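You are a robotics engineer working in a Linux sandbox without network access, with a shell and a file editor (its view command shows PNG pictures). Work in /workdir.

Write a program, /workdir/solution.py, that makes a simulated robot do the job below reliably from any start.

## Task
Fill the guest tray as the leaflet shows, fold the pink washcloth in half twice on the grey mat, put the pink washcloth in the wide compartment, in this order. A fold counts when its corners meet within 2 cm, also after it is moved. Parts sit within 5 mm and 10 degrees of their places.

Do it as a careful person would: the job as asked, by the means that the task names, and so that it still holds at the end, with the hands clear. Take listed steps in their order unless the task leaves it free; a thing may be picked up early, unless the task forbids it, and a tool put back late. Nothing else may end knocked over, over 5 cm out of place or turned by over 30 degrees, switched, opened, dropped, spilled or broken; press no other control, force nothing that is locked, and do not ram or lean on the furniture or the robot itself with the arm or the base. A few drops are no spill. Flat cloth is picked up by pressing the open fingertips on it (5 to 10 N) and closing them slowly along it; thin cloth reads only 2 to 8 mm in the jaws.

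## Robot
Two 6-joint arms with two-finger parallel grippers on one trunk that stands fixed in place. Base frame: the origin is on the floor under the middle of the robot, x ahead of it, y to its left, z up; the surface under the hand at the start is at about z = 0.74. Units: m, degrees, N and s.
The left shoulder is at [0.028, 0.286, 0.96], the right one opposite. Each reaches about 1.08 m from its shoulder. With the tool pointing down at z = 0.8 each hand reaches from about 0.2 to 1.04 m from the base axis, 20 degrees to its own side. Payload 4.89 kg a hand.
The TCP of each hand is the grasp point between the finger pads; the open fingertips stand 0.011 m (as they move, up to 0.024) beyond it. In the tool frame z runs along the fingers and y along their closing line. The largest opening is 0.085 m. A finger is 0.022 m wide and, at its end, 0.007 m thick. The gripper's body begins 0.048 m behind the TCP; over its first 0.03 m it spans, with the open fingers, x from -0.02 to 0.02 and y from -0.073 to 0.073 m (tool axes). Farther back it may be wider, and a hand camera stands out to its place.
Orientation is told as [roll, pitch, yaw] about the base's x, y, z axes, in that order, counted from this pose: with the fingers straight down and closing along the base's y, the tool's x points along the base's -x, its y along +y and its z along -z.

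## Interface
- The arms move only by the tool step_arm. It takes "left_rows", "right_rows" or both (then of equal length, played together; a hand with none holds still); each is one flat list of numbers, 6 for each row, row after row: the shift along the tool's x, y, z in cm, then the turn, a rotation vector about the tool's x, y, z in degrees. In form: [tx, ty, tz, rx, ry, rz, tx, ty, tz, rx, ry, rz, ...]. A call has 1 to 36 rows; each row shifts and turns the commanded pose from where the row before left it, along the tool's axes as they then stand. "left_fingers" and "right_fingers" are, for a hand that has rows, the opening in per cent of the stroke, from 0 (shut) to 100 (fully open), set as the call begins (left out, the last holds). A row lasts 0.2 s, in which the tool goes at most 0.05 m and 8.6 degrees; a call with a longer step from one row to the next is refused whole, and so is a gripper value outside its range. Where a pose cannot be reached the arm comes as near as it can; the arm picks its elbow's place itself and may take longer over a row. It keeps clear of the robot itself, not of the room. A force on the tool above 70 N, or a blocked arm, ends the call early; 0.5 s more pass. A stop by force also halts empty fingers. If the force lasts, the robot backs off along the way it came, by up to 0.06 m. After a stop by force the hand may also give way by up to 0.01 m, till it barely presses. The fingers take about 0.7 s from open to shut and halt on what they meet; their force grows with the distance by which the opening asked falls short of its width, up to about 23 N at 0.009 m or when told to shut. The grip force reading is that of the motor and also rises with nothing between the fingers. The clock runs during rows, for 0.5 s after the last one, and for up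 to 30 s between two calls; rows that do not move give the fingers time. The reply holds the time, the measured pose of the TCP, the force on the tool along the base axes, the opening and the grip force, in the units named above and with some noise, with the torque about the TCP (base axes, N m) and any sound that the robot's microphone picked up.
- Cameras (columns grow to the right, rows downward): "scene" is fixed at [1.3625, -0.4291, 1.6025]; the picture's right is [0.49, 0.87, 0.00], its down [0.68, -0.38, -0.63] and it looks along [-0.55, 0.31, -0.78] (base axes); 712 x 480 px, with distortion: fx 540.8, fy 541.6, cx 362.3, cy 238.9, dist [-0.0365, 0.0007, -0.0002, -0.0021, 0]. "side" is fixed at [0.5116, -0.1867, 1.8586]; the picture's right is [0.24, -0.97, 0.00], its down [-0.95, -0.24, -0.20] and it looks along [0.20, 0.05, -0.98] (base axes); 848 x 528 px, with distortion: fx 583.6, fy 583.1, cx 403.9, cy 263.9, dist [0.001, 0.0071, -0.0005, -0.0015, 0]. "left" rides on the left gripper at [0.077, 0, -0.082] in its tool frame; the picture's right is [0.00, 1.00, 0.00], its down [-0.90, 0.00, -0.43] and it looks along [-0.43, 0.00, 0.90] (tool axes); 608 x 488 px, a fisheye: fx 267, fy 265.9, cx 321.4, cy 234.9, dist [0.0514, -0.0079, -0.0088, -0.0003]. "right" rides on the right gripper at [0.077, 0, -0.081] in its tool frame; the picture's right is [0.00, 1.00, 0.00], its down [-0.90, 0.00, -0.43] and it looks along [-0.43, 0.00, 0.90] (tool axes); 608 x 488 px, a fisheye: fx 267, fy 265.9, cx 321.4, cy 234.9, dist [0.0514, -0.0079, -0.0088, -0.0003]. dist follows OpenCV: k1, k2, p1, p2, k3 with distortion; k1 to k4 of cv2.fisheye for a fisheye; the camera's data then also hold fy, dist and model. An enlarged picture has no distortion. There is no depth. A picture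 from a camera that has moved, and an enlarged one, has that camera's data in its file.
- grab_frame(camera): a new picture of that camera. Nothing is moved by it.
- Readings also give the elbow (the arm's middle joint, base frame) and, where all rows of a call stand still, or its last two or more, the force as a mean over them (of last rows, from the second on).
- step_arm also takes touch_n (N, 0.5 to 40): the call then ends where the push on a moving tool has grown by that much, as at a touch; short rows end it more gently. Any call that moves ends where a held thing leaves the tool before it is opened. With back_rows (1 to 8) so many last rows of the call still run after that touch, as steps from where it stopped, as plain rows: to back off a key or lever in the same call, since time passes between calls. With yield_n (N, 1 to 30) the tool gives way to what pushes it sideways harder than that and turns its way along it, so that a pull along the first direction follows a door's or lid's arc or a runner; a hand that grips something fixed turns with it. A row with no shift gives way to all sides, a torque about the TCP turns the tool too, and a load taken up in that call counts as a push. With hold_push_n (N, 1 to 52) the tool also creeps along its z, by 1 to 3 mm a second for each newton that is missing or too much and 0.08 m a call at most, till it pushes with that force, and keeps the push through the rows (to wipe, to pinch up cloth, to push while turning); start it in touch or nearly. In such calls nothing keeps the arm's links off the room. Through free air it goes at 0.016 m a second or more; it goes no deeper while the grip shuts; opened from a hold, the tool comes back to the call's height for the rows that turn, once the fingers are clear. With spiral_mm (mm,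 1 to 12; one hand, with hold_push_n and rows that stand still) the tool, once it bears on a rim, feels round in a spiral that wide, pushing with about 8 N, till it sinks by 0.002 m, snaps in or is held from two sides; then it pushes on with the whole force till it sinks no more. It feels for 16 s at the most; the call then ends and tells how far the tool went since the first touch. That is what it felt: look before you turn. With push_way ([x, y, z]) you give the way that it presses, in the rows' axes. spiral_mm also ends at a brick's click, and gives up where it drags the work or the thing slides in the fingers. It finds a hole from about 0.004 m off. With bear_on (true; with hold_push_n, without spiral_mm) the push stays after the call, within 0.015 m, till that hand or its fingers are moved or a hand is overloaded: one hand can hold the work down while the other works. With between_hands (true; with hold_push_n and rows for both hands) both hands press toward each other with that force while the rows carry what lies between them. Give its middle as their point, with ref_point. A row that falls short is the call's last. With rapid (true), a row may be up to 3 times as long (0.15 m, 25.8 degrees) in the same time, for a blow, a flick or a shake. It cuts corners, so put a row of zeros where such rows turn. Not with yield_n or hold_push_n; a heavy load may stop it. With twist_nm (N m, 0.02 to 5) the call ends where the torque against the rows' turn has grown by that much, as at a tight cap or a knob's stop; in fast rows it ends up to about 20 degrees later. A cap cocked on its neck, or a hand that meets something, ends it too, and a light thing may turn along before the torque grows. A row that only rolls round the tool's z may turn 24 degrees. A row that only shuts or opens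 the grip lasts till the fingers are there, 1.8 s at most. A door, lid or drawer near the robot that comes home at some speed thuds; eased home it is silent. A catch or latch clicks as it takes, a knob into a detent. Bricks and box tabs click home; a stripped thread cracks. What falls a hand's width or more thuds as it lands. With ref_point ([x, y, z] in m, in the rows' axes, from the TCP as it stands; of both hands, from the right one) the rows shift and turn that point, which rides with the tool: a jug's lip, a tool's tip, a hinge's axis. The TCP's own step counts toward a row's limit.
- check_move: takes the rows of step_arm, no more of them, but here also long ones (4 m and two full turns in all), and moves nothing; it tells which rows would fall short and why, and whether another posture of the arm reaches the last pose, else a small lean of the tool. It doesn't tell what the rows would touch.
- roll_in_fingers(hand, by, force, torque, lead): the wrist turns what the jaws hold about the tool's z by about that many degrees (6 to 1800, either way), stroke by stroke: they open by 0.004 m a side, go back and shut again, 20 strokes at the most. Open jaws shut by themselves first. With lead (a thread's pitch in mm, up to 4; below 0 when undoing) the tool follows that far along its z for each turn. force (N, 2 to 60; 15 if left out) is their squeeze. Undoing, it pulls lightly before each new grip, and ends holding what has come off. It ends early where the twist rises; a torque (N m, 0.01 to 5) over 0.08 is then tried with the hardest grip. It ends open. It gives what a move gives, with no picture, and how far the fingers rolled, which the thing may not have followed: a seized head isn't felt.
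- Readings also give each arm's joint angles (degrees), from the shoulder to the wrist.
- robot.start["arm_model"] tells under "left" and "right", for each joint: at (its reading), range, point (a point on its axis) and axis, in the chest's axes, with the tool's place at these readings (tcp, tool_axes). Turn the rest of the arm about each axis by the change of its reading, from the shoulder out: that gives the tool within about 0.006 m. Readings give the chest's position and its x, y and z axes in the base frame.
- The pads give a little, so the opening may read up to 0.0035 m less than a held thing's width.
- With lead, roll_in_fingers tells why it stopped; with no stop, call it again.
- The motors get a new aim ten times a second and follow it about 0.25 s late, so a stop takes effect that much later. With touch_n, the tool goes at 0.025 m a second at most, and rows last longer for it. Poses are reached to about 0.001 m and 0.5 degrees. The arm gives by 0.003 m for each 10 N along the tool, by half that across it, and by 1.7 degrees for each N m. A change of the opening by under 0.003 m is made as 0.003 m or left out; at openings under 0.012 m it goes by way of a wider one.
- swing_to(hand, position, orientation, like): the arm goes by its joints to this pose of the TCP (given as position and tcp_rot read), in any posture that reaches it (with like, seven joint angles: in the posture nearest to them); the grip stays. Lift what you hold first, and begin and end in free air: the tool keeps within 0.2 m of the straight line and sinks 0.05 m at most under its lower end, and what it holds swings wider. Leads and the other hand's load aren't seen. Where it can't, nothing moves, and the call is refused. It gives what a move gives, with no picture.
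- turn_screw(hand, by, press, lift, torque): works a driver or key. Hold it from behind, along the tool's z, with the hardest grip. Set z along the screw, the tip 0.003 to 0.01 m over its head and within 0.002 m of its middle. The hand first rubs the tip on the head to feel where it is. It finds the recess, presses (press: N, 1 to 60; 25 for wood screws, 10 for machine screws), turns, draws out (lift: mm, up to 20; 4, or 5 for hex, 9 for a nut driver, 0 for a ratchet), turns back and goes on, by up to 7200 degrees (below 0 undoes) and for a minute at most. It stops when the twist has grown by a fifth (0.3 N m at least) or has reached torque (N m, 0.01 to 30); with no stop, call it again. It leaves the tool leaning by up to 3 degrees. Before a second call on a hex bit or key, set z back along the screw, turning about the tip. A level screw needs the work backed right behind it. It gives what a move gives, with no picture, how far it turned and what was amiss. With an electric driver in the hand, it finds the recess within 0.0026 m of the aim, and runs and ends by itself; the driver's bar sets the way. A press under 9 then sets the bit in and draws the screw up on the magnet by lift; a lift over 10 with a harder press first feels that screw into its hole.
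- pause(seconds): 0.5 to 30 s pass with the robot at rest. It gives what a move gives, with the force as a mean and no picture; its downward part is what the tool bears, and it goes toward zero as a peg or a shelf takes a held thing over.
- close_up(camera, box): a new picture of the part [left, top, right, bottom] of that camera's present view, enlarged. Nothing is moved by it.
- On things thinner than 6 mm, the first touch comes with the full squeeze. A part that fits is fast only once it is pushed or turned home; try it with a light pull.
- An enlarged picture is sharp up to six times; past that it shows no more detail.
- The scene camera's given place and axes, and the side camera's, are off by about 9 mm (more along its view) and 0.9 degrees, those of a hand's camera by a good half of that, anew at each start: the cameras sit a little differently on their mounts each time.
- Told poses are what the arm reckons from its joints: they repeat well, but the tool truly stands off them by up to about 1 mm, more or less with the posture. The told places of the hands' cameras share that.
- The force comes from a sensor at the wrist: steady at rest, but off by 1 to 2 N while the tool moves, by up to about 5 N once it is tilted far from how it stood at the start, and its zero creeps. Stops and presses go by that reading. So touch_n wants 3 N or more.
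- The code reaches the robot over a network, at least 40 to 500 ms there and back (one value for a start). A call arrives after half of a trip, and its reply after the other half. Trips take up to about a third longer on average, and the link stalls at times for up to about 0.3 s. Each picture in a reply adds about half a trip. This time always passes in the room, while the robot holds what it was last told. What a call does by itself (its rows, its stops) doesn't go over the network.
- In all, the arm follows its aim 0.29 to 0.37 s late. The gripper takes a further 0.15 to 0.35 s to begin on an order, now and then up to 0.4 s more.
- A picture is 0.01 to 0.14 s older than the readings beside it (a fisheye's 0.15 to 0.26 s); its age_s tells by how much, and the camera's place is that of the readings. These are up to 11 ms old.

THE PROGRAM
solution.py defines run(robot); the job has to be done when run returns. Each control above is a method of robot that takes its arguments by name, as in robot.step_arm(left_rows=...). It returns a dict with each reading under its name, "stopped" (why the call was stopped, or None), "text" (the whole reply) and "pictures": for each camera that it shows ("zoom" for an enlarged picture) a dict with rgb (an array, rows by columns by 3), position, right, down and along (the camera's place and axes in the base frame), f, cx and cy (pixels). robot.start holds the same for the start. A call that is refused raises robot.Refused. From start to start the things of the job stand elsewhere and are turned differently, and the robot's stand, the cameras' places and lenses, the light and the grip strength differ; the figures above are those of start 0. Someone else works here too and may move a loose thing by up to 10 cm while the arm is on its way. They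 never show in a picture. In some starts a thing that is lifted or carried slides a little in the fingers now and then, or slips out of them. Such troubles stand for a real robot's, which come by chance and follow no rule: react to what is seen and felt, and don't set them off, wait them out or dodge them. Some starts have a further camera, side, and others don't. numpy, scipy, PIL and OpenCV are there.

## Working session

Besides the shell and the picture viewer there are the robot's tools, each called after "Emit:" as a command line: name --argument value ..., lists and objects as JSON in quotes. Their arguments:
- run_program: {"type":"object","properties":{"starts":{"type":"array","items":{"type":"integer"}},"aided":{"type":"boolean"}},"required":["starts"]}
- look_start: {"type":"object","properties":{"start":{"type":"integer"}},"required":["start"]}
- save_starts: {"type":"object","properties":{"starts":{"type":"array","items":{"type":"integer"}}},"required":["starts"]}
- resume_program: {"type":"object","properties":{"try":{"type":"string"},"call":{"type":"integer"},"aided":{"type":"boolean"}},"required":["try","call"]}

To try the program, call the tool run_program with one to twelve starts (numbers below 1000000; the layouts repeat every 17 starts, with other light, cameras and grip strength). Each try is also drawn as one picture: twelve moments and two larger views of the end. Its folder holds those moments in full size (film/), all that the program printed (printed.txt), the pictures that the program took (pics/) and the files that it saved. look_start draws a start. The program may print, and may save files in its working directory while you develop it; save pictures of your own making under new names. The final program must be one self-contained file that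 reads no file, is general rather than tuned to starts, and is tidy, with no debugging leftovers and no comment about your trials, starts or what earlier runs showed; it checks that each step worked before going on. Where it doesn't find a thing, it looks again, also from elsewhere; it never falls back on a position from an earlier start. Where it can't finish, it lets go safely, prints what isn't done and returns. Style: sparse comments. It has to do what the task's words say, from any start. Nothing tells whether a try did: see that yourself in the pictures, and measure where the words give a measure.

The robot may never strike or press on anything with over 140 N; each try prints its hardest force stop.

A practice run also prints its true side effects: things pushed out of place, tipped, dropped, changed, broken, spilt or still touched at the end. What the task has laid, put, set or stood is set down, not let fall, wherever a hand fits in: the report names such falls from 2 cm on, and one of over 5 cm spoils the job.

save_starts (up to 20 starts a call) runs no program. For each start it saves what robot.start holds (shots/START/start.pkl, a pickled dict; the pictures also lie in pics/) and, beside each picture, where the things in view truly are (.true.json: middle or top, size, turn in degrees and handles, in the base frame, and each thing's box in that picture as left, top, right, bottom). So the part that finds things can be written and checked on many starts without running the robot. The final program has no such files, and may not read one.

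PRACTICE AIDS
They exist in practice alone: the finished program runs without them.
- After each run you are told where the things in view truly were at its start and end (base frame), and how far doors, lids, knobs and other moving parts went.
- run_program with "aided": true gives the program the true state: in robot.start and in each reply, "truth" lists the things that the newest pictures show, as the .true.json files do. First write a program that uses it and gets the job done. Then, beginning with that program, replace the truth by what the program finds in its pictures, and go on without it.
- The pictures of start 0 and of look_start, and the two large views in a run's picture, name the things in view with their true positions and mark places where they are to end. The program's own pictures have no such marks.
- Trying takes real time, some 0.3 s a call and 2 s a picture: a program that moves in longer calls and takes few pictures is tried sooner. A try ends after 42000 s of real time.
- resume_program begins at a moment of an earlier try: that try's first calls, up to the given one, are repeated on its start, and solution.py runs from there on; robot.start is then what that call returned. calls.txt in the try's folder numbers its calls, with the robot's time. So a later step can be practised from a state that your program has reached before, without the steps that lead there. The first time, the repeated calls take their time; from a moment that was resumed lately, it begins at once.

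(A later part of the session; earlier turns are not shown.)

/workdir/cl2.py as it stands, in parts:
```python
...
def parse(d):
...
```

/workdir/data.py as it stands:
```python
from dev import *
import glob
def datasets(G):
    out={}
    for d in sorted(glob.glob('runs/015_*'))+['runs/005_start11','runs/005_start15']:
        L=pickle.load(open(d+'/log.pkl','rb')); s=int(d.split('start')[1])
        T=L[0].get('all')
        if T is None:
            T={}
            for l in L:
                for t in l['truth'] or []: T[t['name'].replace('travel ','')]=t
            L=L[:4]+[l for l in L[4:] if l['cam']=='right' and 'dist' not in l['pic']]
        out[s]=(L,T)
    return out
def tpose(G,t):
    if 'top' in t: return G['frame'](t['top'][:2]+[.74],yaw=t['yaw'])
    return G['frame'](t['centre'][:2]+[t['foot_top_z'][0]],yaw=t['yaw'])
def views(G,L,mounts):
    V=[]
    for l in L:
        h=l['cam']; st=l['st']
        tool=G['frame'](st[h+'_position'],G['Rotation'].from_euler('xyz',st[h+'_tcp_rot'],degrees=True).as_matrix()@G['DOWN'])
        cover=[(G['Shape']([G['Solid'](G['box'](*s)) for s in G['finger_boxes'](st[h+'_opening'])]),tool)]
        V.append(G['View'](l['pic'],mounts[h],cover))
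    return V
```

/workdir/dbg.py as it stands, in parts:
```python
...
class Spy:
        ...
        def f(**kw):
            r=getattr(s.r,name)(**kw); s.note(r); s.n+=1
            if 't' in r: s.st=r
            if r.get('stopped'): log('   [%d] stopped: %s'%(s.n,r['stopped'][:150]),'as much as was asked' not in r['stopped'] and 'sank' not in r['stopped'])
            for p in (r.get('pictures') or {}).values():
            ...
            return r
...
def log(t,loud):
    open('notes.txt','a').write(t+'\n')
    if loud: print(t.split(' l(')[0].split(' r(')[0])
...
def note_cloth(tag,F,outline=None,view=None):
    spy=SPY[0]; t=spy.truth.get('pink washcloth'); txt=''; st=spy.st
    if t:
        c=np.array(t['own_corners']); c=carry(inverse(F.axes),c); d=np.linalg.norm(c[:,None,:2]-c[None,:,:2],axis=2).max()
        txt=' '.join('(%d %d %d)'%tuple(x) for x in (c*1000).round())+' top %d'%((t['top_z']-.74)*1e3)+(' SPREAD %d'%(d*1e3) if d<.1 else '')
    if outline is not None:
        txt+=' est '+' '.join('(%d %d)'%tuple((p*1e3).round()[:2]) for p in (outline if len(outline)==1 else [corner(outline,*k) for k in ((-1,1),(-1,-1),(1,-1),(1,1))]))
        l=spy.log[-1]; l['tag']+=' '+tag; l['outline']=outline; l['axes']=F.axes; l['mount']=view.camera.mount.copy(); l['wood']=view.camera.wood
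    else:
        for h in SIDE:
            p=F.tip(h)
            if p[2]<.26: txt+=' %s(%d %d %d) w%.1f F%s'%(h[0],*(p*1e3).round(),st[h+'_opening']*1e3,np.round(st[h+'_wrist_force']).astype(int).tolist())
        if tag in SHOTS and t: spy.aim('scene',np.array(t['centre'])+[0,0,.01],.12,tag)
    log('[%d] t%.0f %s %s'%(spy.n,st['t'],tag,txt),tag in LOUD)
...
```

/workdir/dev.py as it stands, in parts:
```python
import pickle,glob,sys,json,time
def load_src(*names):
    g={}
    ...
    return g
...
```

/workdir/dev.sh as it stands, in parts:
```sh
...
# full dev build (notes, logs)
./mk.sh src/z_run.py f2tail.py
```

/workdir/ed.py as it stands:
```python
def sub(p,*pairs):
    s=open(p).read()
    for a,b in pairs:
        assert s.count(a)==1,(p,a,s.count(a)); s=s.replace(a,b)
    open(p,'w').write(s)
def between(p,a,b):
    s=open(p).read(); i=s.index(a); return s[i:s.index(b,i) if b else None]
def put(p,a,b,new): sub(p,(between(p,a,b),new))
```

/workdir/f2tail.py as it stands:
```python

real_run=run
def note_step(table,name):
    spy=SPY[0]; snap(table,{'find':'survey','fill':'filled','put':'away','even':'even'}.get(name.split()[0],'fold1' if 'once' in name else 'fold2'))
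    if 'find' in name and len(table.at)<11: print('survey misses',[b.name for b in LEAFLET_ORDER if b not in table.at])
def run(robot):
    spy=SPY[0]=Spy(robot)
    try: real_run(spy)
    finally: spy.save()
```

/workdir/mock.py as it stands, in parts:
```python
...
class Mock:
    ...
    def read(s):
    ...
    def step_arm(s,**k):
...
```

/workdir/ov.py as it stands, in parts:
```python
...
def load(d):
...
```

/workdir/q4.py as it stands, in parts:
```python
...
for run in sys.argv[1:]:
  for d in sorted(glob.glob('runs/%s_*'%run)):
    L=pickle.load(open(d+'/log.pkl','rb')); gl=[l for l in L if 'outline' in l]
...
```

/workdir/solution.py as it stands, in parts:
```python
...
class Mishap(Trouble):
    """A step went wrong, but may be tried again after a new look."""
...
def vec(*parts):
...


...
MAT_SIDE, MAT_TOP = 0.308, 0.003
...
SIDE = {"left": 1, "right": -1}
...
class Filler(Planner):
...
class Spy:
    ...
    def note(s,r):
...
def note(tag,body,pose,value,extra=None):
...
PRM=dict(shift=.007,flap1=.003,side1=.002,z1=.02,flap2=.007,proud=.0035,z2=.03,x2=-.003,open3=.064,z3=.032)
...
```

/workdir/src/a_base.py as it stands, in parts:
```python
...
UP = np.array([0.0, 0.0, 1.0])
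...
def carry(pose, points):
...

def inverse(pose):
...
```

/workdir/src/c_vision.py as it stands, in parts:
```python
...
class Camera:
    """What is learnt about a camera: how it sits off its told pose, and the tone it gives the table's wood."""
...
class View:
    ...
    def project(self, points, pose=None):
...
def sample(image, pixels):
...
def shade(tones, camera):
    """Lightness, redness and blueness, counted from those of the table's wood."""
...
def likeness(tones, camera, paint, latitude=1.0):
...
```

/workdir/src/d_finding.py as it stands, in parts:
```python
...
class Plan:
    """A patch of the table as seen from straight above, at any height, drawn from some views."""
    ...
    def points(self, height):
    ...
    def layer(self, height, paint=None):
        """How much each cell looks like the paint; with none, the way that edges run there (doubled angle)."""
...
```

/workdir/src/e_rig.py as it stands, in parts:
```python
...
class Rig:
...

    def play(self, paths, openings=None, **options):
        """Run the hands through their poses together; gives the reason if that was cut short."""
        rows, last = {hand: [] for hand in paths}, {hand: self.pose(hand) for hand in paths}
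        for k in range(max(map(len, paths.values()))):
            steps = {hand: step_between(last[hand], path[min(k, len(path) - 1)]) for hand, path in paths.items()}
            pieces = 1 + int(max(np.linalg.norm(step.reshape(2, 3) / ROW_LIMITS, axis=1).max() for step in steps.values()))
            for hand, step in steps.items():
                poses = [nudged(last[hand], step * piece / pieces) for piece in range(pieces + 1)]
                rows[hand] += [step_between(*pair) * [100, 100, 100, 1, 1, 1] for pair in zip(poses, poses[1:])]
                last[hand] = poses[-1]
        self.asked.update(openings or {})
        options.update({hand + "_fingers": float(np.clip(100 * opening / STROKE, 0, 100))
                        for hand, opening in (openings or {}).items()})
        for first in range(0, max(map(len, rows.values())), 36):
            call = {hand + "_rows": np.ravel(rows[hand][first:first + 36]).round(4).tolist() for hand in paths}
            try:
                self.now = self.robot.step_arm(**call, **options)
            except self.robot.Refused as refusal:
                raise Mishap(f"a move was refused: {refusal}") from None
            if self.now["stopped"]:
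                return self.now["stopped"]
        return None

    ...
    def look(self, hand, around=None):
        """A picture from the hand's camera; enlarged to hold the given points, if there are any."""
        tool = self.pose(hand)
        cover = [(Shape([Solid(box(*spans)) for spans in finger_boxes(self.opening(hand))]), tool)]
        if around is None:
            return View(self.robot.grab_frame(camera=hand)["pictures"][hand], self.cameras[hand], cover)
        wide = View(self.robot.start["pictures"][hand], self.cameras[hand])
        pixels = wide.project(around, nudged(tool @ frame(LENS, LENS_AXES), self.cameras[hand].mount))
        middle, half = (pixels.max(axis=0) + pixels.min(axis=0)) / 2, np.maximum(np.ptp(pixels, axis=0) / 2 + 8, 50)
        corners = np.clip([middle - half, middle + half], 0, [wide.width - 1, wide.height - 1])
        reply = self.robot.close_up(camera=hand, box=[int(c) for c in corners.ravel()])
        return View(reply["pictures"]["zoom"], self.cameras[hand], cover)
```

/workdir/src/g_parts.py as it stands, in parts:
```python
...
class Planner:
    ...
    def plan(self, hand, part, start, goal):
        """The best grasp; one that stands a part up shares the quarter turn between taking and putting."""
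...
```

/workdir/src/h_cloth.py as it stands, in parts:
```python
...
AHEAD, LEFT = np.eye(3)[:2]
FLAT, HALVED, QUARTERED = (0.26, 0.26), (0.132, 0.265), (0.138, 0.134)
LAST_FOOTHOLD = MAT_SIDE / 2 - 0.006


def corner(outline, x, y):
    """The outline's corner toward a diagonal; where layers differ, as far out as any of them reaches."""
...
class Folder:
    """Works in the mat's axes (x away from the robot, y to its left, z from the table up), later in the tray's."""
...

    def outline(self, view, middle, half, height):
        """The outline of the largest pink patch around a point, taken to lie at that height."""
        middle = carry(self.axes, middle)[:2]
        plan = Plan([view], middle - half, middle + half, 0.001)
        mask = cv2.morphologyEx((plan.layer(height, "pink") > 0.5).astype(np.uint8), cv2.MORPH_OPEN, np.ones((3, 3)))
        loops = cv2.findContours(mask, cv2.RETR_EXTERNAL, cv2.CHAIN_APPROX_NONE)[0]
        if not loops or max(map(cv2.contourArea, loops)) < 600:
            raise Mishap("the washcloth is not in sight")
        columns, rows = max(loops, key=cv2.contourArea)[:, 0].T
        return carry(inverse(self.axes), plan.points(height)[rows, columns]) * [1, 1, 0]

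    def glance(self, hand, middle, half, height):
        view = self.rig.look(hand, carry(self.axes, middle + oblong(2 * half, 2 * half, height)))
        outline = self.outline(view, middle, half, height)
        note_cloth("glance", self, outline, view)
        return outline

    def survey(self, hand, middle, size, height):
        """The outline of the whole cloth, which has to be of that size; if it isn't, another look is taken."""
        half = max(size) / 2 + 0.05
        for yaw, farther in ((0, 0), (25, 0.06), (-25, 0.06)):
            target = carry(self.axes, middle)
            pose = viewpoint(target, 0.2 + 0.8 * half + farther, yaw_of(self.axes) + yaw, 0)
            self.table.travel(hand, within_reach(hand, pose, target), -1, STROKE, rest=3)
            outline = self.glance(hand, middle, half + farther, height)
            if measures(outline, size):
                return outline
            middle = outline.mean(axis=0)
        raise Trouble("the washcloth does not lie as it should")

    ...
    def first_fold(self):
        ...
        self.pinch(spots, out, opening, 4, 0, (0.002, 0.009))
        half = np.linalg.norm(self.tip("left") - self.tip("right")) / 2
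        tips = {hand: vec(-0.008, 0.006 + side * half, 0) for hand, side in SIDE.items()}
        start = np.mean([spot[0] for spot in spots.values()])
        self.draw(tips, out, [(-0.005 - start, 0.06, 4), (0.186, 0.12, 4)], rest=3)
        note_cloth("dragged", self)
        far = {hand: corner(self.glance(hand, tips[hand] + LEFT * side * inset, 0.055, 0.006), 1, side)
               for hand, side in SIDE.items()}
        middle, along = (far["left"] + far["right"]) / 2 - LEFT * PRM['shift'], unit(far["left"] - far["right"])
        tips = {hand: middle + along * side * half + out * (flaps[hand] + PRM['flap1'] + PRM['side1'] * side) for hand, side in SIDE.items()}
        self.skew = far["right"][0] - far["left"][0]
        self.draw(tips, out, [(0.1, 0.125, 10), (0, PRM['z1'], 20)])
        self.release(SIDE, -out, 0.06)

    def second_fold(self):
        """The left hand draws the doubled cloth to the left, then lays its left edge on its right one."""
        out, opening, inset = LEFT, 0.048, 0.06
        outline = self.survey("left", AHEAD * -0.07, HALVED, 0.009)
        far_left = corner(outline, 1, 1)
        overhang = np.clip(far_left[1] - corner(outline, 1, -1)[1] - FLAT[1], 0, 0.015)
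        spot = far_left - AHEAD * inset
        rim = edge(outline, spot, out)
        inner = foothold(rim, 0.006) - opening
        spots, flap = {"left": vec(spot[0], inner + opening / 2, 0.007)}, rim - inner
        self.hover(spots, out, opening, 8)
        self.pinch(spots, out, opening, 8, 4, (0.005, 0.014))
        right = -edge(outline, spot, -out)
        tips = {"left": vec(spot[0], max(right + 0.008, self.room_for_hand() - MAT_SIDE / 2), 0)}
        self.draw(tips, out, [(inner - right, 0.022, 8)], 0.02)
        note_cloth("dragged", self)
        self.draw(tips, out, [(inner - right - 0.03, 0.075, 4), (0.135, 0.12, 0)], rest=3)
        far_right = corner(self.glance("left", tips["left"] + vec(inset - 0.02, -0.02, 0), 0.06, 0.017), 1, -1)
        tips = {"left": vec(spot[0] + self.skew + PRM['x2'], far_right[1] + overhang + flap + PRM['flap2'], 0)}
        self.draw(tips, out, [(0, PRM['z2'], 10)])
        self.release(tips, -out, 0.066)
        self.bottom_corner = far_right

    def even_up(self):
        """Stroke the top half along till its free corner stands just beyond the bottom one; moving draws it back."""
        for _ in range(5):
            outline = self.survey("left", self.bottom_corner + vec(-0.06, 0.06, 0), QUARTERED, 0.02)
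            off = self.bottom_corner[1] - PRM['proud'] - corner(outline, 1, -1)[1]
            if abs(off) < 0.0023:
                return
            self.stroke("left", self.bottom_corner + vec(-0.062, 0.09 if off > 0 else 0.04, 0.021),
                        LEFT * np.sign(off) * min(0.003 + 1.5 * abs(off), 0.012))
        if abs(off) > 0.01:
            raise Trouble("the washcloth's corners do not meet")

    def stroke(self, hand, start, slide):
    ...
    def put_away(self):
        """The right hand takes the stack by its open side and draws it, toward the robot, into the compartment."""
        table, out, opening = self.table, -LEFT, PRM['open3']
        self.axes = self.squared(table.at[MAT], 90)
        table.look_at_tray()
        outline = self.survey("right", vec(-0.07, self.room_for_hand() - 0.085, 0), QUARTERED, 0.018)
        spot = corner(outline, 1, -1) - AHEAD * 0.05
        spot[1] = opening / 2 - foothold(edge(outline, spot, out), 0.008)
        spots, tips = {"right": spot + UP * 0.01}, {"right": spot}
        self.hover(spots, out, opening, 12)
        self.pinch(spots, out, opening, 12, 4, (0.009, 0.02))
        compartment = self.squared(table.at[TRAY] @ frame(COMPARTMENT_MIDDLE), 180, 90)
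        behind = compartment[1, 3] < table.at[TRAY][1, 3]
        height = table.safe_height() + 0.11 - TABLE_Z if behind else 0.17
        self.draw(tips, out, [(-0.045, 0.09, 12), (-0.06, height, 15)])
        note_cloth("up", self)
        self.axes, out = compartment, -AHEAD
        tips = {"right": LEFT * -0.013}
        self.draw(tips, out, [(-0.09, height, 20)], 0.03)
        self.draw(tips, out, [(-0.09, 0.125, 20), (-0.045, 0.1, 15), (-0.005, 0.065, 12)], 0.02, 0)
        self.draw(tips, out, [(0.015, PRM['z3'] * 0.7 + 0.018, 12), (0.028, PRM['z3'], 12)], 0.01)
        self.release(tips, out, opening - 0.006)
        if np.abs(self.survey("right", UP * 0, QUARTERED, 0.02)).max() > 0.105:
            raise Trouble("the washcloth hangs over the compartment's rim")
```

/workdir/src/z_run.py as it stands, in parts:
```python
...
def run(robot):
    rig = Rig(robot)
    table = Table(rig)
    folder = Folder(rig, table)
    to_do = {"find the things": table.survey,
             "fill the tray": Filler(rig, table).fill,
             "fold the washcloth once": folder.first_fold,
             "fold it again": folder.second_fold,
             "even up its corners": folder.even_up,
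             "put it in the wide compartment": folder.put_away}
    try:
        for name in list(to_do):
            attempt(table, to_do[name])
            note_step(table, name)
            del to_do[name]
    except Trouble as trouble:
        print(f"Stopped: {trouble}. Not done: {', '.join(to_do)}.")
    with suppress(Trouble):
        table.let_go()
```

```bash
cd /workdir && cat > p1.py <<'E'
import re,glob,sys,pickle,numpy as np
from data import *
G=load_src(); globals().update(G)
D=[]; tiles=[]
for run in sys.argv[1:]:
  for d in sorted(glob.glob('runs/%s_*'%run)):
    L=pickle.load(open(d+'/log.pkl','rb')); gl=[l for l in L if 'outline' in l]
    if not gl: continue
    last=[l for l in gl if abs(l['axes'][1,3]-gl[0]['axes'][1,3])>.05]
    for l in last[:1]:
        t=[t for t in l['truth'] if 'washcloth' in t['name']]
        cam=Camera(); cam.mount=l['mount']; cam.wood=l['wood']; v=View(l['pic'],cam)
        g=np.stack(np.meshgrid(np.arange(-.12,.12,.001),np.arange(-.12,.12,.001),indexing='ij'),-1)
        P=carry(l['axes'],np.dstack([g,np.full(g.shape[:2],.02)])); tn=sample(v.tones,v.project(P)); s=shade(tn,cam)
        lk=likeness(tn,cam,'pink')
        c=np.median(s[90:130,100:140].reshape(-1,3),axis=0); f=np.median(s[195:205,100:140].reshape(-1,3),axis=0); r=np.median(s[222:226,100:140].reshape(-1,3),axis=0)
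        print(d[5:],'cloth',c.round(2),'floor',f.round(2),'rim',r.round(2))
        im=np.clip(np.exp(tn)-20,0,255).astype(np.uint8)[::-1,::-1]; m=np.repeat((lk[::-1,::-1,None]*255).astype(np.uint8),3,2)
        tiles.append(np.vstack([im,m])); D.append((d,l))
pickle.dump(D,open('lastlooks.pkl','wb'))
T=tiles[-12:]
im=np.vstack([np.hstack(T[:6]),np.hstack(T[6:12])]); cv2.imwrite('tmp.png',im[...,::-1])
E
python3 p1.py 028 029 030 031
```

```text
028_start46 cloth [-0.09  0.24  0.08] floor [-0.35  0.13 -0.1 ] rim [-0.47  0.18 -0.18]
028_start49 cloth [-0.03  0.23  0.11] floor [-0.52  0.15 -0.1 ] rim [-0.48  0.19 -0.16]
028_start53 cloth [-0.06  0.23  0.09] floor [-0.24  0.1  -0.05] rim [-0.31  0.15 -0.14]
028_start56 cloth [-0.11  0.22  0.11] floor [-0.33  0.1  -0.03] rim [-0.47  0.16 -0.13]
028_start59 cloth [-0.04  0.22  0.12] floor [-0.18  0.1  -0.05] rim [-0.48  0.19 -0.17]
028_start63 cloth [-0.09  0.24  0.1 ] floor [-0.34  0.13 -0.08] rim [-0.35  0.17 -0.15]
028_start66 cloth [-0.17  0.23  0.12] floor [-0.44  0.13 -0.06] rim [-0.43  0.17 -0.15]
028_start69 cloth [-0.09  0.22  0.1 ] floor [-0.34  0.14 -0.11] rim [-0.59  0.2  -0.19]
028_start70 cloth [-0.01  0.23  0.08] floor [-0.34  0.16 -0.15] rim [-0.47  0.21 -0.19]
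028_start75 cloth [-0.14  0.23  0.09] floor [-0.46  0.15 -0.14] rim [-0.58  0.2  -0.2 ]
028_start82 cloth [-0.03  0.21  0.11] floor [-0.31  0.13 -0.11] rim [-0.29  0.15 -0.16]
029_start46 cloth [-0.15  0.24  0.08] floor [-0.43  0.13 -0.1 ] rim [-0.59  0.18 -0.19]
029_start53 cloth [-0.08  0.22  0.09] floor [-0.24  0.1  -0.06] rim [-0.44  0.17 -0.18]
029_start56 cloth [-0.03  0.22  0.12] floor [-0.22  0.1  -0.04] rim [-0.36  0.16 -0.14]
029_start57 cloth [-0.12  0.22  0.11] floor [-0.28  0.11 -0.05] rim [-0.52  0.18 -0.16]
029_start59 cloth [-0.07  0.22  0.12] floor [-0.24  0.1  -0.04] rim [-0.51  0.19 -0.17]
029_start63 cloth [0.03 0.24 0.09] floor [-0.23  0.13 -0.08] rim [-0.38  0.18 -0.17]
029_start66 cloth [-0.14  0.23  0.11] floor [-0.42  0.12 -0.06] rim [-0.46  0.16 -0.15]
029_start70 cloth [0.04 0.23 0.08] floor [-0.27  0.16 -0.16] rim [-0.46  0.22 -0.2 ]
029_start77 cloth [-0.04  0.22  0.12] floor [-0.27  0.1  -0.01] rim [-0.35  0.16 -0.13]
031_start100 cloth [-0.09  0.23  0.11] floor [-0.32  0.12 -0.07] rim [-0.41  0.18 -0.17]
031_start101 cloth [-0.05  0.22  0.12] floor [-0.22  0.1  -0.04] rim [-0.5   0.19 -0.16]
031_start102 cloth [-0.05  0.21  0.09] floor [-0.23  0.08 -0.05] rim [-0.54  0.19 -0.2 ]
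031_start103 cloth [-0.08  0.22  0.1 ] floor [-0.28  0.11 -0.09] rim [-0.46  0.17 -0.19]
031_start104 cloth [0.04 0.23 0.09] floor [-0.23  0.13 -0.09] rim [-0.33  0.18 -0.16]
031_start105 cloth [-0.18  0.22  0.11] floor [-0.34  0.09 -0.02] rim [-0.51  0.17 -0.12]
031_start106 cloth [-0.08  0.22  0.12] floor [-0.24  0.1  -0.03] rim [-0.45  0.18 -0.13]
031_start108 cloth [-0.16  0.22  0.11] floor [-0.42  0.12 -0.09] rim [-0.63  0.2  -0.18]
031_start96 cloth [0.01 0.22 0.12] floor [-0.22  0.11 -0.04] rim [-0.45  0.19 -0.15]
031_start97 cloth [-0.03  0.24  0.09] floor [-0.44  0.14 -0.09] rim [-0.49  0.19 -0.17]
031_start98 cloth [-0.12  0.21  0.12] floor [-0.51  0.12 -0.08] rim [-0.38  0.14 -0.13]
031_start99 cloth [0.04 0.23 0.12] floor [-0.16  0.1  -0.02] rim [-0.25  0.16 -0.1 ]
```

View /workdir/tmp.png

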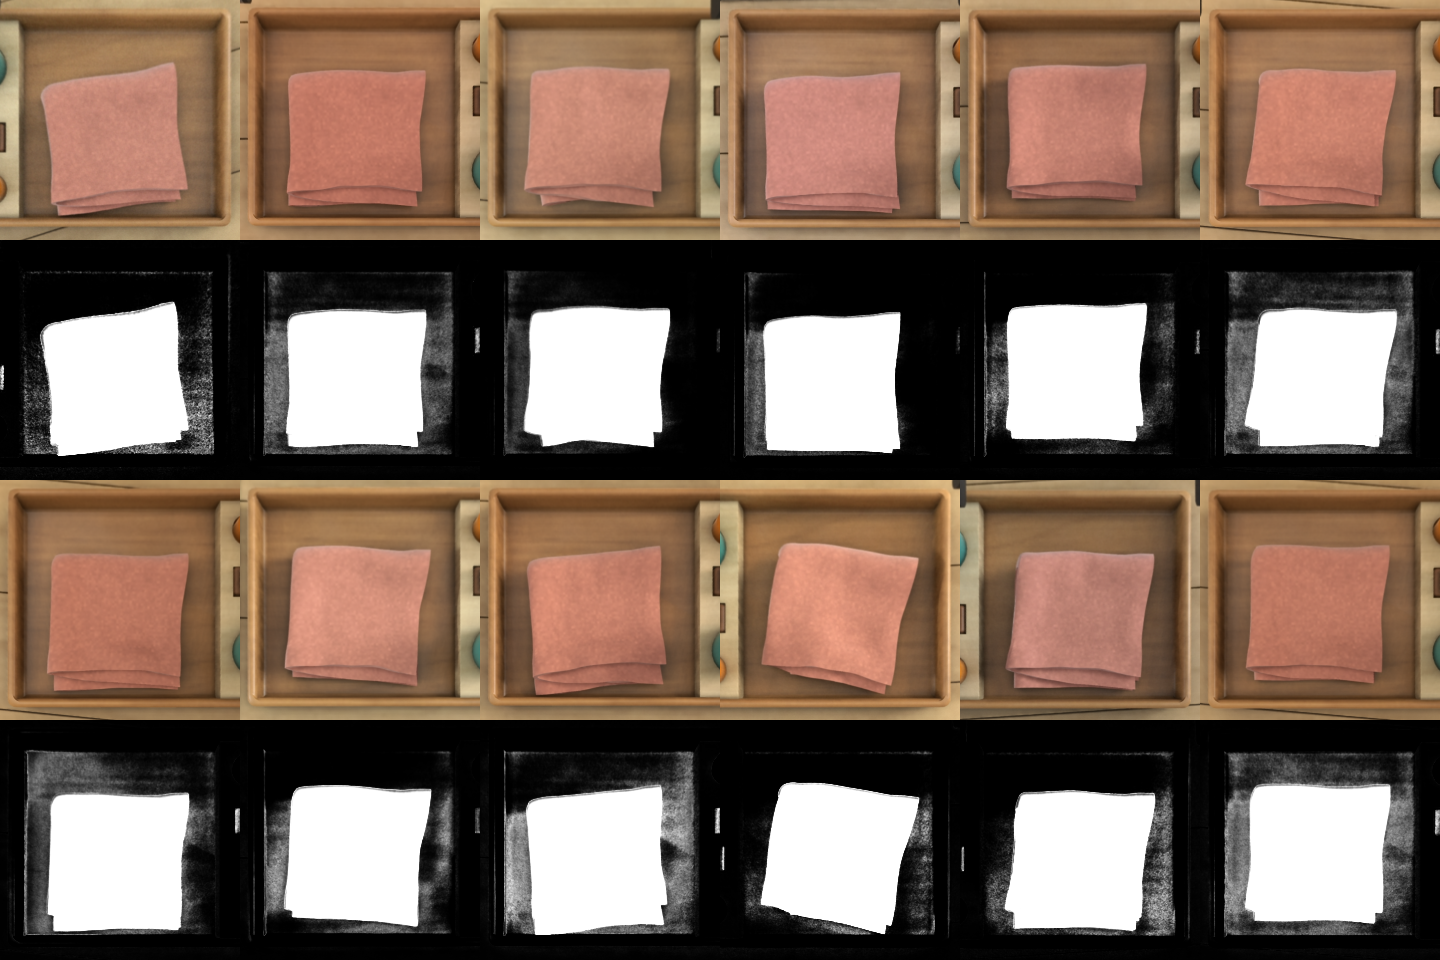

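```bash
cd /workdir && cat > p2.py <<'E'
import re,glob,sys,pickle,numpy as np
from data import *
G=load_src(); globals().update(G)
def outl(view,axes,middle,half,height,th):
    middle=carry(axes,middle)[:2]; plan=Plan([view],middle-half,middle+half,.001)
    mask=cv2.morphologyEx((plan.layer(height,'pink')>th).astype(np.uint8),cv2.MORPH_OPEN,np.ones((3,3)))
    loops=cv2.findContours(mask,cv2.RETR_EXTERNAL,cv2.CHAIN_APPROX_NONE)[0]
    c,r=max(loops,key=cv2.contourArea)[:,0].T
    return carry(inverse(axes),plan.points(height)[r,c])*[1,1,0]
def sides(o):
    a,b,c,d=(corner(o,*w) for w in ((1,1),(1,-1),(-1,-1),(-1,1)))
    return (np.linalg.norm([a-d,a-b,b-c,d-c],axis=1)*1e3).round().astype(int)
for d,l in pickle.load(open('lastlooks.pkl','rb')):
    cam=Camera(); cam.mount=l['mount']; cam.wood=l['wood']; v=View(l['pic'],cam)
    print(d[5:],*[(sides(o).tolist(),round(np.abs(o).max()*1e3)) for o in (outl(v,l['axes'],UP*0,.119,.02,th) for th in (.5,.85,.95))])
R=[]
for d in sorted(glob.glob('runs/031_*')):
    L=pickle.load(open(d+'/log.pkl','rb')); gl=[l for l in L if 'outline' in l]
    for l in gl:
        if abs(l['axes'][1,3]-gl[0]['axes'][1,3])>.05: continue
        o=l['outline']; mid=(o.max(0)+o.min(0))/2; half=np.ptp(o,axis=0).max()/2+.01
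        cam=Camera(); cam.mount=l['mount']; cam.wood=l['wood']; v=View(l['pic'],cam)
        if half<.07: continue
        a,b=(outl(v,l['axes'],mid,half,.01,th) for th in (.5,.85))
        R.append([[(corner(a,*w)-corner(b,*w))[k]*w[k]*1e3 for k in (0,1)] for w in ((1,1),(1,-1),(-1,-1),(-1,1))])
R=np.array(R); print(len(R),R.mean(0).round(2),R.max(0).round(1),sep='\n')
E
python3 p2.py
```

```text
028_start46 ([132, 137, 137, 139], 87) ([129, 135, 135, 137], 86) ([128, 135, 134, 135], 86)
028_start49 ([125, 135, 136, 138], 100) ([120, 133, 134, 136], 99) ([118, 132, 132, 135], 99)
028_start53 ([128, 137, 135, 134], 87) ([125, 135, 133, 132], 86) ([124, 135, 132, 131], 86)
028_start56 ([134, 140, 140, 132], 81) ([130, 137, 136, 129], 80) ([129, 135, 136, 128], 80)
028_start59 ([138, 137, 139, 129], 95) ([136, 134, 135, 127], 94) ([135, 133, 134, 126], 93)
028_start63 ([130, 138, 134, 140], 90) ([128, 136, 131, 137], 89) ([126, 136, 130, 136], 88)
028_start66 ([135, 139, 131, 160], 96) ([133, 137, 131, 136], 95) ([131, 136, 130, 135], 95)
028_start69 ([131, 137, 140, 139], 92) ([128, 135, 137, 136], 91) ([127, 134, 135, 135], 90)
028_start70 ([140, 137, 146, 128], 91) ([137, 137, 142, 126], 89) ([135, 135, 142, 126], 89)
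028_start75 ([137, 137, 138, 135], 88) ([135, 135, 135, 133], 87) ([133, 134, 134, 132], 87)
028_start82 ([134, 134, 138, 136], 84) ([131, 132, 135, 134], 83) ([130, 132, 134, 133], 83)
029_start46 ([133, 140, 142, 136], 90) ([131, 138, 140, 134], 89) ([129, 138, 138, 134], 88)
029_start53 ([138, 138, 137, 129], 93) ([134, 137, 134, 125], 92) ([134, 136, 133, 126], 92)
029_start56 ([139, 139, 136, 138], 87) ([136, 137, 132, 135], 86) ([135, 135, 131, 133], 85)
029_start57 ([142, 139, 138, 129], 96) ([138, 137, 135, 127], 95) ([136, 135, 135, 125], 95)
029_start59 ([138, 138, 138, 129], 88) ([134, 137, 135, 128], 87) ([134, 135, 134, 127], 87)
029_start63 ([136, 138, 142, 136], 85) ([134, 136, 139, 134], 84) ([132, 136, 138, 133], 83)
029_start66 ([133, 137, 147, 162], 89) ([130, 135, 140, 134], 86) ([129, 134, 139, 133], 86)
029_start70 ([138, 136, 132, 137], 84) ([135, 135, 130, 134], 83) ([134, 134, 128, 133], 82)
029_start77 ([135, 141, 143, 136], 85) ([132, 138, 139, 134], 84) ([130, 136, 138, 132], 83)
031_start100 ([134, 137, 141, 140], 96) ([132, 134, 138, 137], 95) ([130, 133, 136, 136], 95)
031_start101 ([134, 140, 135, 137], 87) ([131, 137, 132, 135], 86) ([130, 136, 131, 133], 86)
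031_start102 ([126, 141, 139, 139], 88) ([123, 139, 136, 136], 87) ([123, 137, 134, 134], 86)
031_start103 ([132, 138, 140, 135], 93) ([129, 135, 138, 132], 92) ([128, 135, 136, 132], 92)
031_start104 ([132, 140, 137, 136], 81) ([129, 137, 134, 134], 80) ([129, 137, 133, 134], 80)
031_start105 ([136, 140, 137, 129], 87) ([133, 138, 134, 127], 86) ([132, 136, 133, 126], 86)
031_start106 ([138, 140, 137, 134], 92) ([135, 137, 134, 132], 91) ([134, 136, 132, 130], 91)
031_start108 ([131, 140, 138, 134], 87) ([128, 137, 134, 131], 86) ([127, 137, 133, 129], 85)
031_start96 ([110, 180, 126, 157], 95) ([134, 135, 136, 129], 94) ([133, 134, 135, 128], 94)
031_start97 ([126, 142, 140, 135], 94) ([124, 140, 138, 133], 93) ([123, 139, 137, 132], 93)
031_start98 ([137, 140, 138, 134], 91) ([133, 137, 134, 130], 90) ([132, 137, 133, 128], 90)
031_start99 ([130, 144, 139, 158], 94) ([134, 139, 136, 136], 82) ([133, 138, 135, 134], 82)
58
[[0.91 0.98]
 [1.   0.97]
 [0.98 0.93]
 [0.97 0.88]]
[[1. 2.]
 [2. 1.]
 [1. 2.]
 [2. 1.]]
```

```bash
cd /workdir && cat cl.py; python3 cl.py 031
```

```text
# cl.py prefix : cloth offsets (outward, lateral) of L2,L3,L4 against L1 at each stage
import sys,glob,re,numpy as np
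for d in sorted(glob.glob('runs/'+sys.argv[1]+'*')):
    try: T=open(d+'/notes.txt').read().split('\n')
    except: continue
    out=[]; n=0; var=''
    for l in T:
        if l.startswith('VARIANT'): var=l[8:]
        m=re.match(r'\[\d+\] t\d+ (shut|down|away|stroke) ',l)
        if not m: continue
        c=np.array([[int(x) for x in g] for g in re.findall(r'[ ]\((-?\d+) (-?\d+) (-?\d+)\)',l)][:4])
        w=re.findall(r'w([\d.]+)',l)
        if m[1]=='shut': sh='z%d w%s'%(c[2,2],w[0] if w else '')
        if m[1]=='down': dn='z%d'%c[2,2]
        if m[1] in('away','stroke'):
            n+=m[1]=='away'; r=c-c[2]; sp=np.linalg.norm(c[:,None,:2]-c[None,:,:2],axis=2).max()
            if n==1: out.append('f1 s%d/%d x%d/%d'%(-r[1,1],c[3,1]-c[0,1],r[1,0],c[0,0]-c[3,0]))
            else:
                o,la=(-r[:,1],r[:,0]) if n==2 else (-r[:,0],-r[:,1])
                out.append('%s%s%s o%d,%d,%d l%d,%d,%d =%d'%(var.replace('0.0','').replace(' ',''),'END ' if n>2 else '',sh if n>2 else '',o[1],o[0],o[3],la[1],la[0],la[3],sp))
    if out: print(d[5:],' | '.join(out[:int(sys.argv[2]) if len(sys.argv)>2 else 9]))
031_start100 f1 s4/8 x-4/1 |  o3,1,-10 l-1,-1,-5 =13 |  o3,3,-8 l0,0,-4 =11 |  o3,3,-8 l-1,-1,-4 =11 |  o3,3,-7 l0,0,-3 =10 |  o3,3,-6 l0,0,-3 =9 |  o5,6,-3 l0,0,-3 =9 | END z6 w14.7 o12,10,1 l-5,-1,3 =13
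031_start101 f1 s6/7 x1/3 |  o5,8,0 l3,1,-3 =8 | END z6 w14.0 o7,7,-6 l6,7,9 =13
031_start102 f1 s4/7 x-4/0 |  o4,9,-1 l-1,1,1 =10 | END z17 w13.3 o6,8,-6 l2,6,11 =15
031_start103 f1 s7/9 x-2/7 |  o10,9,4 l1,5,-3 =10 | END z16 w17.9 o13,9,-1 l3,10,5 =14
031_start104 f1 s5/8 x1/2 |  o5,5,-5 l4,2,1 =10 |  o7,10,1 l3,2,0 =10 | END z16 w13.7 o10,7,-5 l1,0,4 =15
031_start105 f1 s7/10 x-4/2 |  o6,10,2 l-2,-6,-7 =11 | END z17 w12.0 o9,9,-1 l-4,-10,-5 =13
031_start106 f1 s6/8 x-3/4 |  o6,8,1 l-1,1,-5 =9 | END z16 w18.4 o10,8,-2 l-1,0,-2 =12
031_start108 f1 s5/8 x3/5 |  o5,8,2 l6,4,-3 =9 | END z23 w11.2 o11,9,1 l4,2,-1 =11
031_start96 f1 s6/8 x-1/4 |  o6,16,7 l1,2,-4 =16 |  o6,11,-3 l1,1,-4 =14 | END z12 w12.3 o6,7,-12 l-1,3,4 =19
031_start97 f1 s7/10 x-3/2 |  o10,10,1 l-1,1,0 =10 |  o10,12,5 l0,2,1 =12 | END z14 w12.1 o13,17,10 l-3,1,6 =17
031_start98 f1 s6/8 x-8/2 |  o5,5,-4 l-5,-3,-4 =9 |  o5,11,2 l-5,-3,-3 =11 |  o5,8,-2 l-5,-4,-4 =10 | END z19 w11.6 o10,9,-3 l-6,-5,-2 =13
031_start99 f1 s8/10 x-3/1 |  o9,9,1 l-2,-4,-4 =9 |  o11,15,7 l-2,-5,-5 =15 | END z16 w12.4 o13,13,2 l-4,-6,-1 =14
```

```bash
cd /workdir && cp -r src src_old6 && cat > e40.py <<'E'
from ed import *
p='src/h_cloth.py'
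sub(p,
("def outline(self, view, middle, half, height):\n        \"\"\"The outline of the largest pink patch around a point, taken to lie at that height.\"\"\"",
 "def outline(self, view, middle, half, height, least):\n        \"\"\"The outline of the largest patch around a point that is at least so pink, taken to lie at that height.\"\"\""),
('(plan.layer(height, "pink") > 0.5)','(plan.layer(height, "pink") > least)'),
("def glance(self, hand, middle, half, height):","def glance(self, hand, middle, half, height, least=PINK_ON_GREY):"),
("outline = self.outline(view, middle, half, height)","outline = self.outline(view, middle, half, height, least)"),
("def survey(self, hand, middle, size, height):","def survey(self, hand, middle, size, height, least=PINK_ON_GREY):"),
("outline = self.glance(hand, middle, half + farther, height)","outline = self.glance(hand, middle, half + farther, height, least)"),
("LAST_FOOTHOLD = MAT_SIDE / 2 - 0.006\n","LAST_FOOTHOLD = MAT_SIDE / 2 - 0.006\nPINK_ON_GREY, PINK_ON_WOOD = 0.5, 0.9\n"),
("LEFT * PRM['shift']","LEFT * 0.007"),
("(flaps[hand] + PRM['flap1'] + PRM['side1'] * side) for hand, side in SIDE.items()}","(flaps[hand] + 0.003 + 0.002 * side)\n                for hand, side in SIDE.items()}"),
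("(0, PRM['z1'], 20)","(0, 0.02, 20)"),
("self.skew + PRM['x2'], far_right[1] + overhang + flap + PRM['flap2']","self.skew - 0.003, far_right[1] + overhang + flap + 0.007"),
("(0, PRM['z2'], 10)","(0, 0.03, 10)"),
("""            off = self.bottom_corner[1] - PRM['proud'] - corner(outline, 1, -1)[1]
            if abs(off) < 0.0023:
                return
            self.stroke("left", self.bottom_corner + vec(-0.062, 0.09 if off > 0 else 0.04, 0.021),
                        LEFT * np.sign(off) * min(0.003 + 1.5 * abs(off), 0.012))
        if abs(off) > 0.01:
""","""            excess = self.bottom_corner[1] - 0.0035 - corner(outline, 1, -1)[1]
            if -0.0023 < excess < 0.005:
                return
            inset, slide = (0.09, excess) if excess > 0 else (0.04, 1.5 * excess - 0.003)
            self.stroke("left", self.bottom_corner + vec(-0.062, inset, 0.021), LEFT * np.clip(slide, -0.012, 0.012))
        if abs(excess) > 0.01:
"""),
("PRM['open3']","0.064"),
("(-0.045, 0.1, 15), (-0.005, 0.065, 12)]","(-0.047, 0.1, 15), (-0.009, 0.065, 12)]"),
("[(0.015, PRM['z3'] * 0.7 + 0.018, 12), (0.028, PRM['z3'], 12)]","[(0.01, 0.04, 12), (0.022, 0.032, 12)]"),
('self.survey("right", UP * 0, QUARTERED, 0.02)','self.survey("right", UP * 0, QUARTERED, 0.02, PINK_ON_WOOD)'),
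)
p='src/e_rig.py'
sub(p,
("""            try:
                self.now = self.robot.step_arm(**call, **options)
            except self.robot.Refused as refusal:
                raise Mishap(f"a move was refused: {refusal}") from None
""","""            self.now = self.call(self.robot.step_arm, **batch, **options)
"""),
("            call = {hand + \"_rows\"","            batch = {hand + \"_rows\""),
("    def play(self, paths","""    def call(self, control, **arguments):
        try:
            return control(**arguments)
        except self.robot.Refused as refusal:
            raise Mishap(f"a call was refused: {refusal}") from None

    def play(self, paths"""),
('self.robot.grab_frame(camera=hand)','self.call(self.robot.grab_frame, camera=hand)'),
('self.robot.close_up(camera=hand,','self.call(self.robot.close_up, camera=hand,'),
)
p='src/z_run.py'
sub(p,
("    folder = Folder(rig, table)\n","    filler, folder = Filler(rig, table), Folder(rig, table)\n"),
("Filler(rig, table).fill,","filler.fill,"),
('folder.put_away}','folder.put_away,\n             "see that the tray is still in order": filler.fill}'),
("except Trouble as trouble","except Exception as trouble"),
)
sub('f2tail.py',("'even':'even'}","'even':'even','see':'end'}"))
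E
python3 e40.py && cat > final.sh <<'E'
#!/bin/bash
# final build: sources without the note lines
cat src/[a-z]_*.py | grep -vE '^\s*note(_[a-z]+)?\(' > solution.py
python3 -c "compile(open('solution.py').read(),'s','exec')" && wc -l solution.py
grep -nE 'PRM|note[_(]|truth|open\(' solution.py
awk 'length>120{print FILENAME": "FNR": "length}' solution.py
E
chmod +x final.sh && ./final.sh; python3 -m pyflakes solution.py 2>&1 | head; cat mock.py | head -60
```

```text
1689 solution.py
solution.py: 173: 123
solution.py: 205: 121
solution.py: 290: 123
solution.py: 292: 122
solution.py: 342: 121
solution.py: 476: 126
solution.py: 737: 123
solution.py: 839: 122
solution.py: 1030: 129
solution.py: 1056: 125
solution.py: 1100: 124
solution.py: 1104: 133
solution.py: 1128: 122
solution.py: 1137: 121
solution.py: 1192: 128
solution.py: 1372: 124
solution.py: 1399: 122
solution.py: 1403: 125
solution.py: 1530: 122
solution.py: 1537: 121
python3.13: No module named pyflakes
from data import *
from tr import truth
G=load_src(); globals().update(G)
G['PRM']=dict(side1=.002,proud=.0035,pat=.006,shift=.006,flap1=.002,z1=.02,flap2=.010,z2=.03,x2=0,open3=.064,z3=.032); G['note_sides']=lambda s:0; G['measures']=lambda *a:True; G['note']=lambda *a:0
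class Mock:
    Refused=KeyError
    def __init__(s):
        s.p={'left':frame((.66,.14,1.0),tool_axes()),'right':frame((.66,-.45,1.04),tool_axes())}; s.w={'left':.085,'right':.085}; s.t=0; s.n=0; s.start=s.read(); s.width=0; s.bad={}; s.phase=''; s.table=None
    def read(s):
        r={'stopped':None,'t':s.t,'text':''}
        for h,p in s.p.items():
            r[h+'_position']=p[:3,3].tolist(); r[h+'_tcp_rot']=Rotation.from_matrix(p[:3,:3]@DOWN).as_euler('xyz',degrees=True).tolist(); r[h+'_opening']=s.w[h]
        return r
    def flag(s,k,v): s.bad[s.phase+' '+k]=max(s.bad.get(s.phase+' '+k,-9),float(round(v,3)))
    def step_arm(s,**k):
        s.n+=1; n=0; tr={}
        for h in SIDE:
            if h+'_rows' not in k: continue
            rows=np.array(k[h+'_rows']).reshape(-1,6); n=len(rows); assert 1<=n<=36; tr[h]=[]
            if h+'_fingers' in k:
                w=k[h+'_fingers']/100*STROKE; s.w[h]=max(w,s.width) if w<s.w[h] else w
            for r in rows:
                assert np.linalg.norm(r[:3])<=5 and np.linalg.norm(r[3:])<=8.6,r
                s.p[h]=nudged(s.p[h],vec(r[:3]/100,r[3:])); tr[h].append(s.p[h]); sp,ro=posture(h,s.p[h])
                if sp>LONGEST+.002: s.flag(h+' span@%d'%s.n,sp)
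                if abs(ro)>168: s.flag(h+' roll',abs(ro))
                if s.table and s.phase in('fold1','fold2','even','away'):
                    c=s.table.clearance(carry(s.p[h],hand_skin(round(s.w[h],3))),MAT)
                    if c<.012: s.flag(h+' near',-c)
        for a,b in zip(*[tr.get(h,[s.p[h]]*n) for h in SIDE]):
            d=min(np.linalg.norm(carry(a,-UP*z)-carry(b,-UP*y)) for z in(0,.1,.24) for y in (0,.1,.24))
            if d<.2: s.flag('hands',-d)
        s.t+=.2*n+.8; return s.read()
def one(seed,verbose=False):
    T={k.replace('travel ',''):v for k,v in truth(seed).items()}
    m=Mock(); rig=Rig(m); tb=m.table=Table(rig)
    tb.at={b:tpose(G,T[b.name]) for b in [TRAY,MAT]+LEAFLET_ORDER}
    rig.look=lambda h,*a:namedtuple('V','eye')(carry(rig.pose(h),LENS)); tb.review=lambda *a:LEAFLET_ORDER; tb.refind_tray=lambda *a,**k:tb.at[TRAY]; tb.look_at_seat=lambda h,p:tb.seated.append(p); tb.at_seat=lambda p,v:tb.at[TRAY]@p.seat; G['best_fit']=lambda sh,p,*a:Fit(1,p); tb.examine=lambda p:0
    G['fit']=lambda sh,p,*a,**k:(p,.9)
    F=Filler(rig,tb); ap=F.approach
    def approach(part):
        m.width=0; g=ap(part); m.width=g.hold.width; m.phase=part.name; return g
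    F.approach=approach; F.fill(); t1=m.t
    C=Folder(rig,tb); C.mat=C.axes=C.squared(tb.at[MAT],90); c=carry(inverse(C.axes),T['pink washcloth']['own_corners'])*[1,1,0]; st={}
    def poly(c): return resample(np.array(c,float),.001)[0]
    def outline(view,middle,half,height):
        if m.phase=='fold1': return poly(c) if half>.1 or middle[0]<-.08 else poly(oblong(.1,.26,0,0,-.058,.008))
        if m.phase=='fold2': return poly(oblong(.135,.268,0,0,-.075,.004)) if half>.1 else poly(oblong(.135,.1,0,0,-.075,max(-.12,C.room_for_hand()-.154)+.05))
        if not np.allclose(C.axes,C.mat): return poly(oblong(.135,.135,0))
        return poly(oblong(.135,.135,0,0,-.075,max(-.12,C.room_for_hand()-.154)+.067))
    C.outline=outline
    def nc(tag,F,*a):
        if verbose or tag in('shut','pushed'): st[m.phase+tag]=' '.join('%s%.0f'%(h[0],180-lean_of(rig.pose(h))) for h in SIDE if F.tip(h)[2]<.1)
    G['note_cloth']=nc
    mg=C.room_for_hand()
    def trials(F):
        for kind,y in (((LEFT,.02),-.03),((-AHEAD,.06),-.03),((-AHEAD,.06),-.09)): F.stroke('left',vec(-.07,y,0),.008,.02,*kind)
    G['stroke_trials']=trials
    for m.phase,m.width,f in (('fold1',.0046,C.first_fold),('fold2',.008,C.second_fold),('even',0,C.even_up),('away',.013,C.put_away)): f()
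    print(seed,'t %.0f %.0f n %d margin %.3f'%(t1,m.t,m.n,mg),st,m.bad)
```

```bash
cd /workdir && awk 'length>120{print FILENAME":"FNR":"$0}' src/*.py; cat > unused.py <<'E'
import ast,collections
t=ast.parse(open('solution.py').read())
loads=collections.Counter(n.id for n in ast.walk(t) if isinstance(n,ast.Name) and isinstance(n.ctx,ast.Load))
attrs=collections.Counter(n.attr for n in ast.walk(t) if isinstance(n,ast.Attribute) and isinstance(n.ctx,ast.Load))
for n in ast.walk(t):
    if isinstance(n,(ast.FunctionDef,ast.ClassDef)) and not loads[n.name]+attrs[n.name] and n.name not in('__init__','run'): print('unused def',n.name)
    if isinstance(n,ast.Attribute) and isinstance(n.ctx,ast.Store) and not attrs[n.attr]: print('unused attr',n.attr)
    if isinstance(n,ast.alias) and not loads[n.asname or n.name]: print('unused import',n.name)
    if isinstance(n,ast.FunctionDef):
        L={m.id for m in ast.walk(n) if isinstance(m,ast.Name) and isinstance(m.ctx,ast.Load)}
        S={m.id for m in ast.walk(n) if isinstance(m,ast.Name) and isinstance(m.ctx,ast.Store)}|{a.arg for a in n.args.args}
        if S-L-{'_','self'}: print('unused local',n.name,S-L-{'_','self'})
for n in t.body:
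    if isinstance(n,ast.Assign):
        for m in ast.walk(n):
            if isinstance(m,ast.Name) and isinstance(m.ctx,ast.Store) and not loads[m.id]: print('unused const',m.id)
import builtins
D={m.id for m in ast.walk(t) if isinstance(m,ast.Name) and isinstance(m.ctx,ast.Store)}|{n.name for n in ast.walk(t) if isinstance(n,(ast.FunctionDef,ast.ClassDef,ast.ExceptHandler))}|{n.arg for n in ast.walk(t) if isinstance(n,ast.arg)}|{n.asname or n.name for n in ast.walk(t) if isinstance(n,ast.alias)}|set(dir(builtins))
print('undefined',set(loads)-D)
E
python3 unused.py
```

```text
src/a_base.py:173:        """Points, so many pixels apart, on the edges that the view can show; and their directions. In the shape's axes."""
src/b_things.py:24:        paints.append((part.paints[0], middle + patch(*0.5 * np.ptp(points[:, :2], axis=0), 0.4 * np.ptp(points[:, 2]))))
src/b_things.py:109:                   [ring(0.0026, 0.028, x, y, 12)[1::2] for x in (-0.033, 0.033) for y in (-0.009, -0.003, 0.003, 0.009)]),
src/b_things.py:111:                   [("bristles", patch(0.068, 0.016, 0.026)), ("brown", resample(oblong(0.078, 0.026, 0.006), 0.002)[0])],
src/b_things.py:161:                 [("grey", resample(oblong(MAT_SIDE - 0.014, MAT_SIDE - 0.014, MAT_TOP), 0.003)[0])], range(-44, 46, 2)),
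src/c_vision.py:65:        return 2 * np.max([likeness(self.tones[::2, ::2], self.camera, paint, (4, 1.2, 1.2)) for paint in paints], axis=0) - 1
src/e_rig.py:74:            pieces = 1 + int(max(np.linalg.norm(step.reshape(2, 3) / ROW_LIMITS, axis=1).max() for step in steps.values()))
src/f_table.py:41:        gaps = {body: np.linalg.norm(pose[:2, 3] - place[:2]) for body, pose in self.at.items() if isinstance(body, Part)}
src/f_table.py:234:        return lean_of(pose) < 5 and min(body.gaps(self.at[body], carry(pose, part.skin)).min() for body in (TRAY, MAT)) > -0.002
src/f_table.py:261:        seen, share = fit(TRAY.shape, pose, [view], ON_TABLE * [0.07, 0.07, 0.5, 0, 0, 0.05], (0.002, 0.001, 0.0006), others)
src/f_table.py:308:        """Look over the filled tray; a part that no look shows in its place counts as lost. The lid answers for the cup."""
src/f_table.py:312:                view = self.look_from("right", carry(self.at[TRAY], INSERT_MIDDLE + box((-0.08, 0.08), (-0.1, 0.1), (0, 0.07))), yaw)
src/g_parts.py:20:        pad[0] -= np.sign(axes[0, 2]) * max(0.011 * abs(axes[0, 0]) + 0.010 * abs(axes[0, 2]) + 0.003 - hold.width / 2, 0)
src/g_parts.py:29:    return frame(pads * [1, 0, 1], turn(unit(axis) * np.degrees(np.arcsin(np.linalg.norm(axis))))) @ shifted(held, -pads)
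src/g_parts.py:84:                taking, take, opening = self.best_hold(hand, part, start, hold, grip, (0.02, 0.01), 0.002 - 0.003 * lies(start))
src/g_parts.py:268:            view = rig.look(hand, np.vstack([carry(rig.pose(hand) @ held, part.skin), carry(goal, ring(0.06, part.entry))]))
src/g_parts.py:298:        """Put the part on the table, at one of the goals if that is free, else wherever there is room; gives its pose."""
src/g_parts.py:302:        for goal in goals + [frame(spot + UP * part.rests[lies(grasp.goal)][0][2, 3], grasp.goal[:3, :3]) for spot in spots]:
src/h_cloth.py:116:        rig.play({hand: [rig.pose(hand)] * (2 if steps else 5) for hand in spots}, dict.fromkeys(spots, 0), hold_push_n=7)
src/h_cloth.py:124:        self.rig.go({hand: [self.tool(hand, tip + out * way + UP * height, out, lean) for way, height, lean in waypoints]
undefined set()
```

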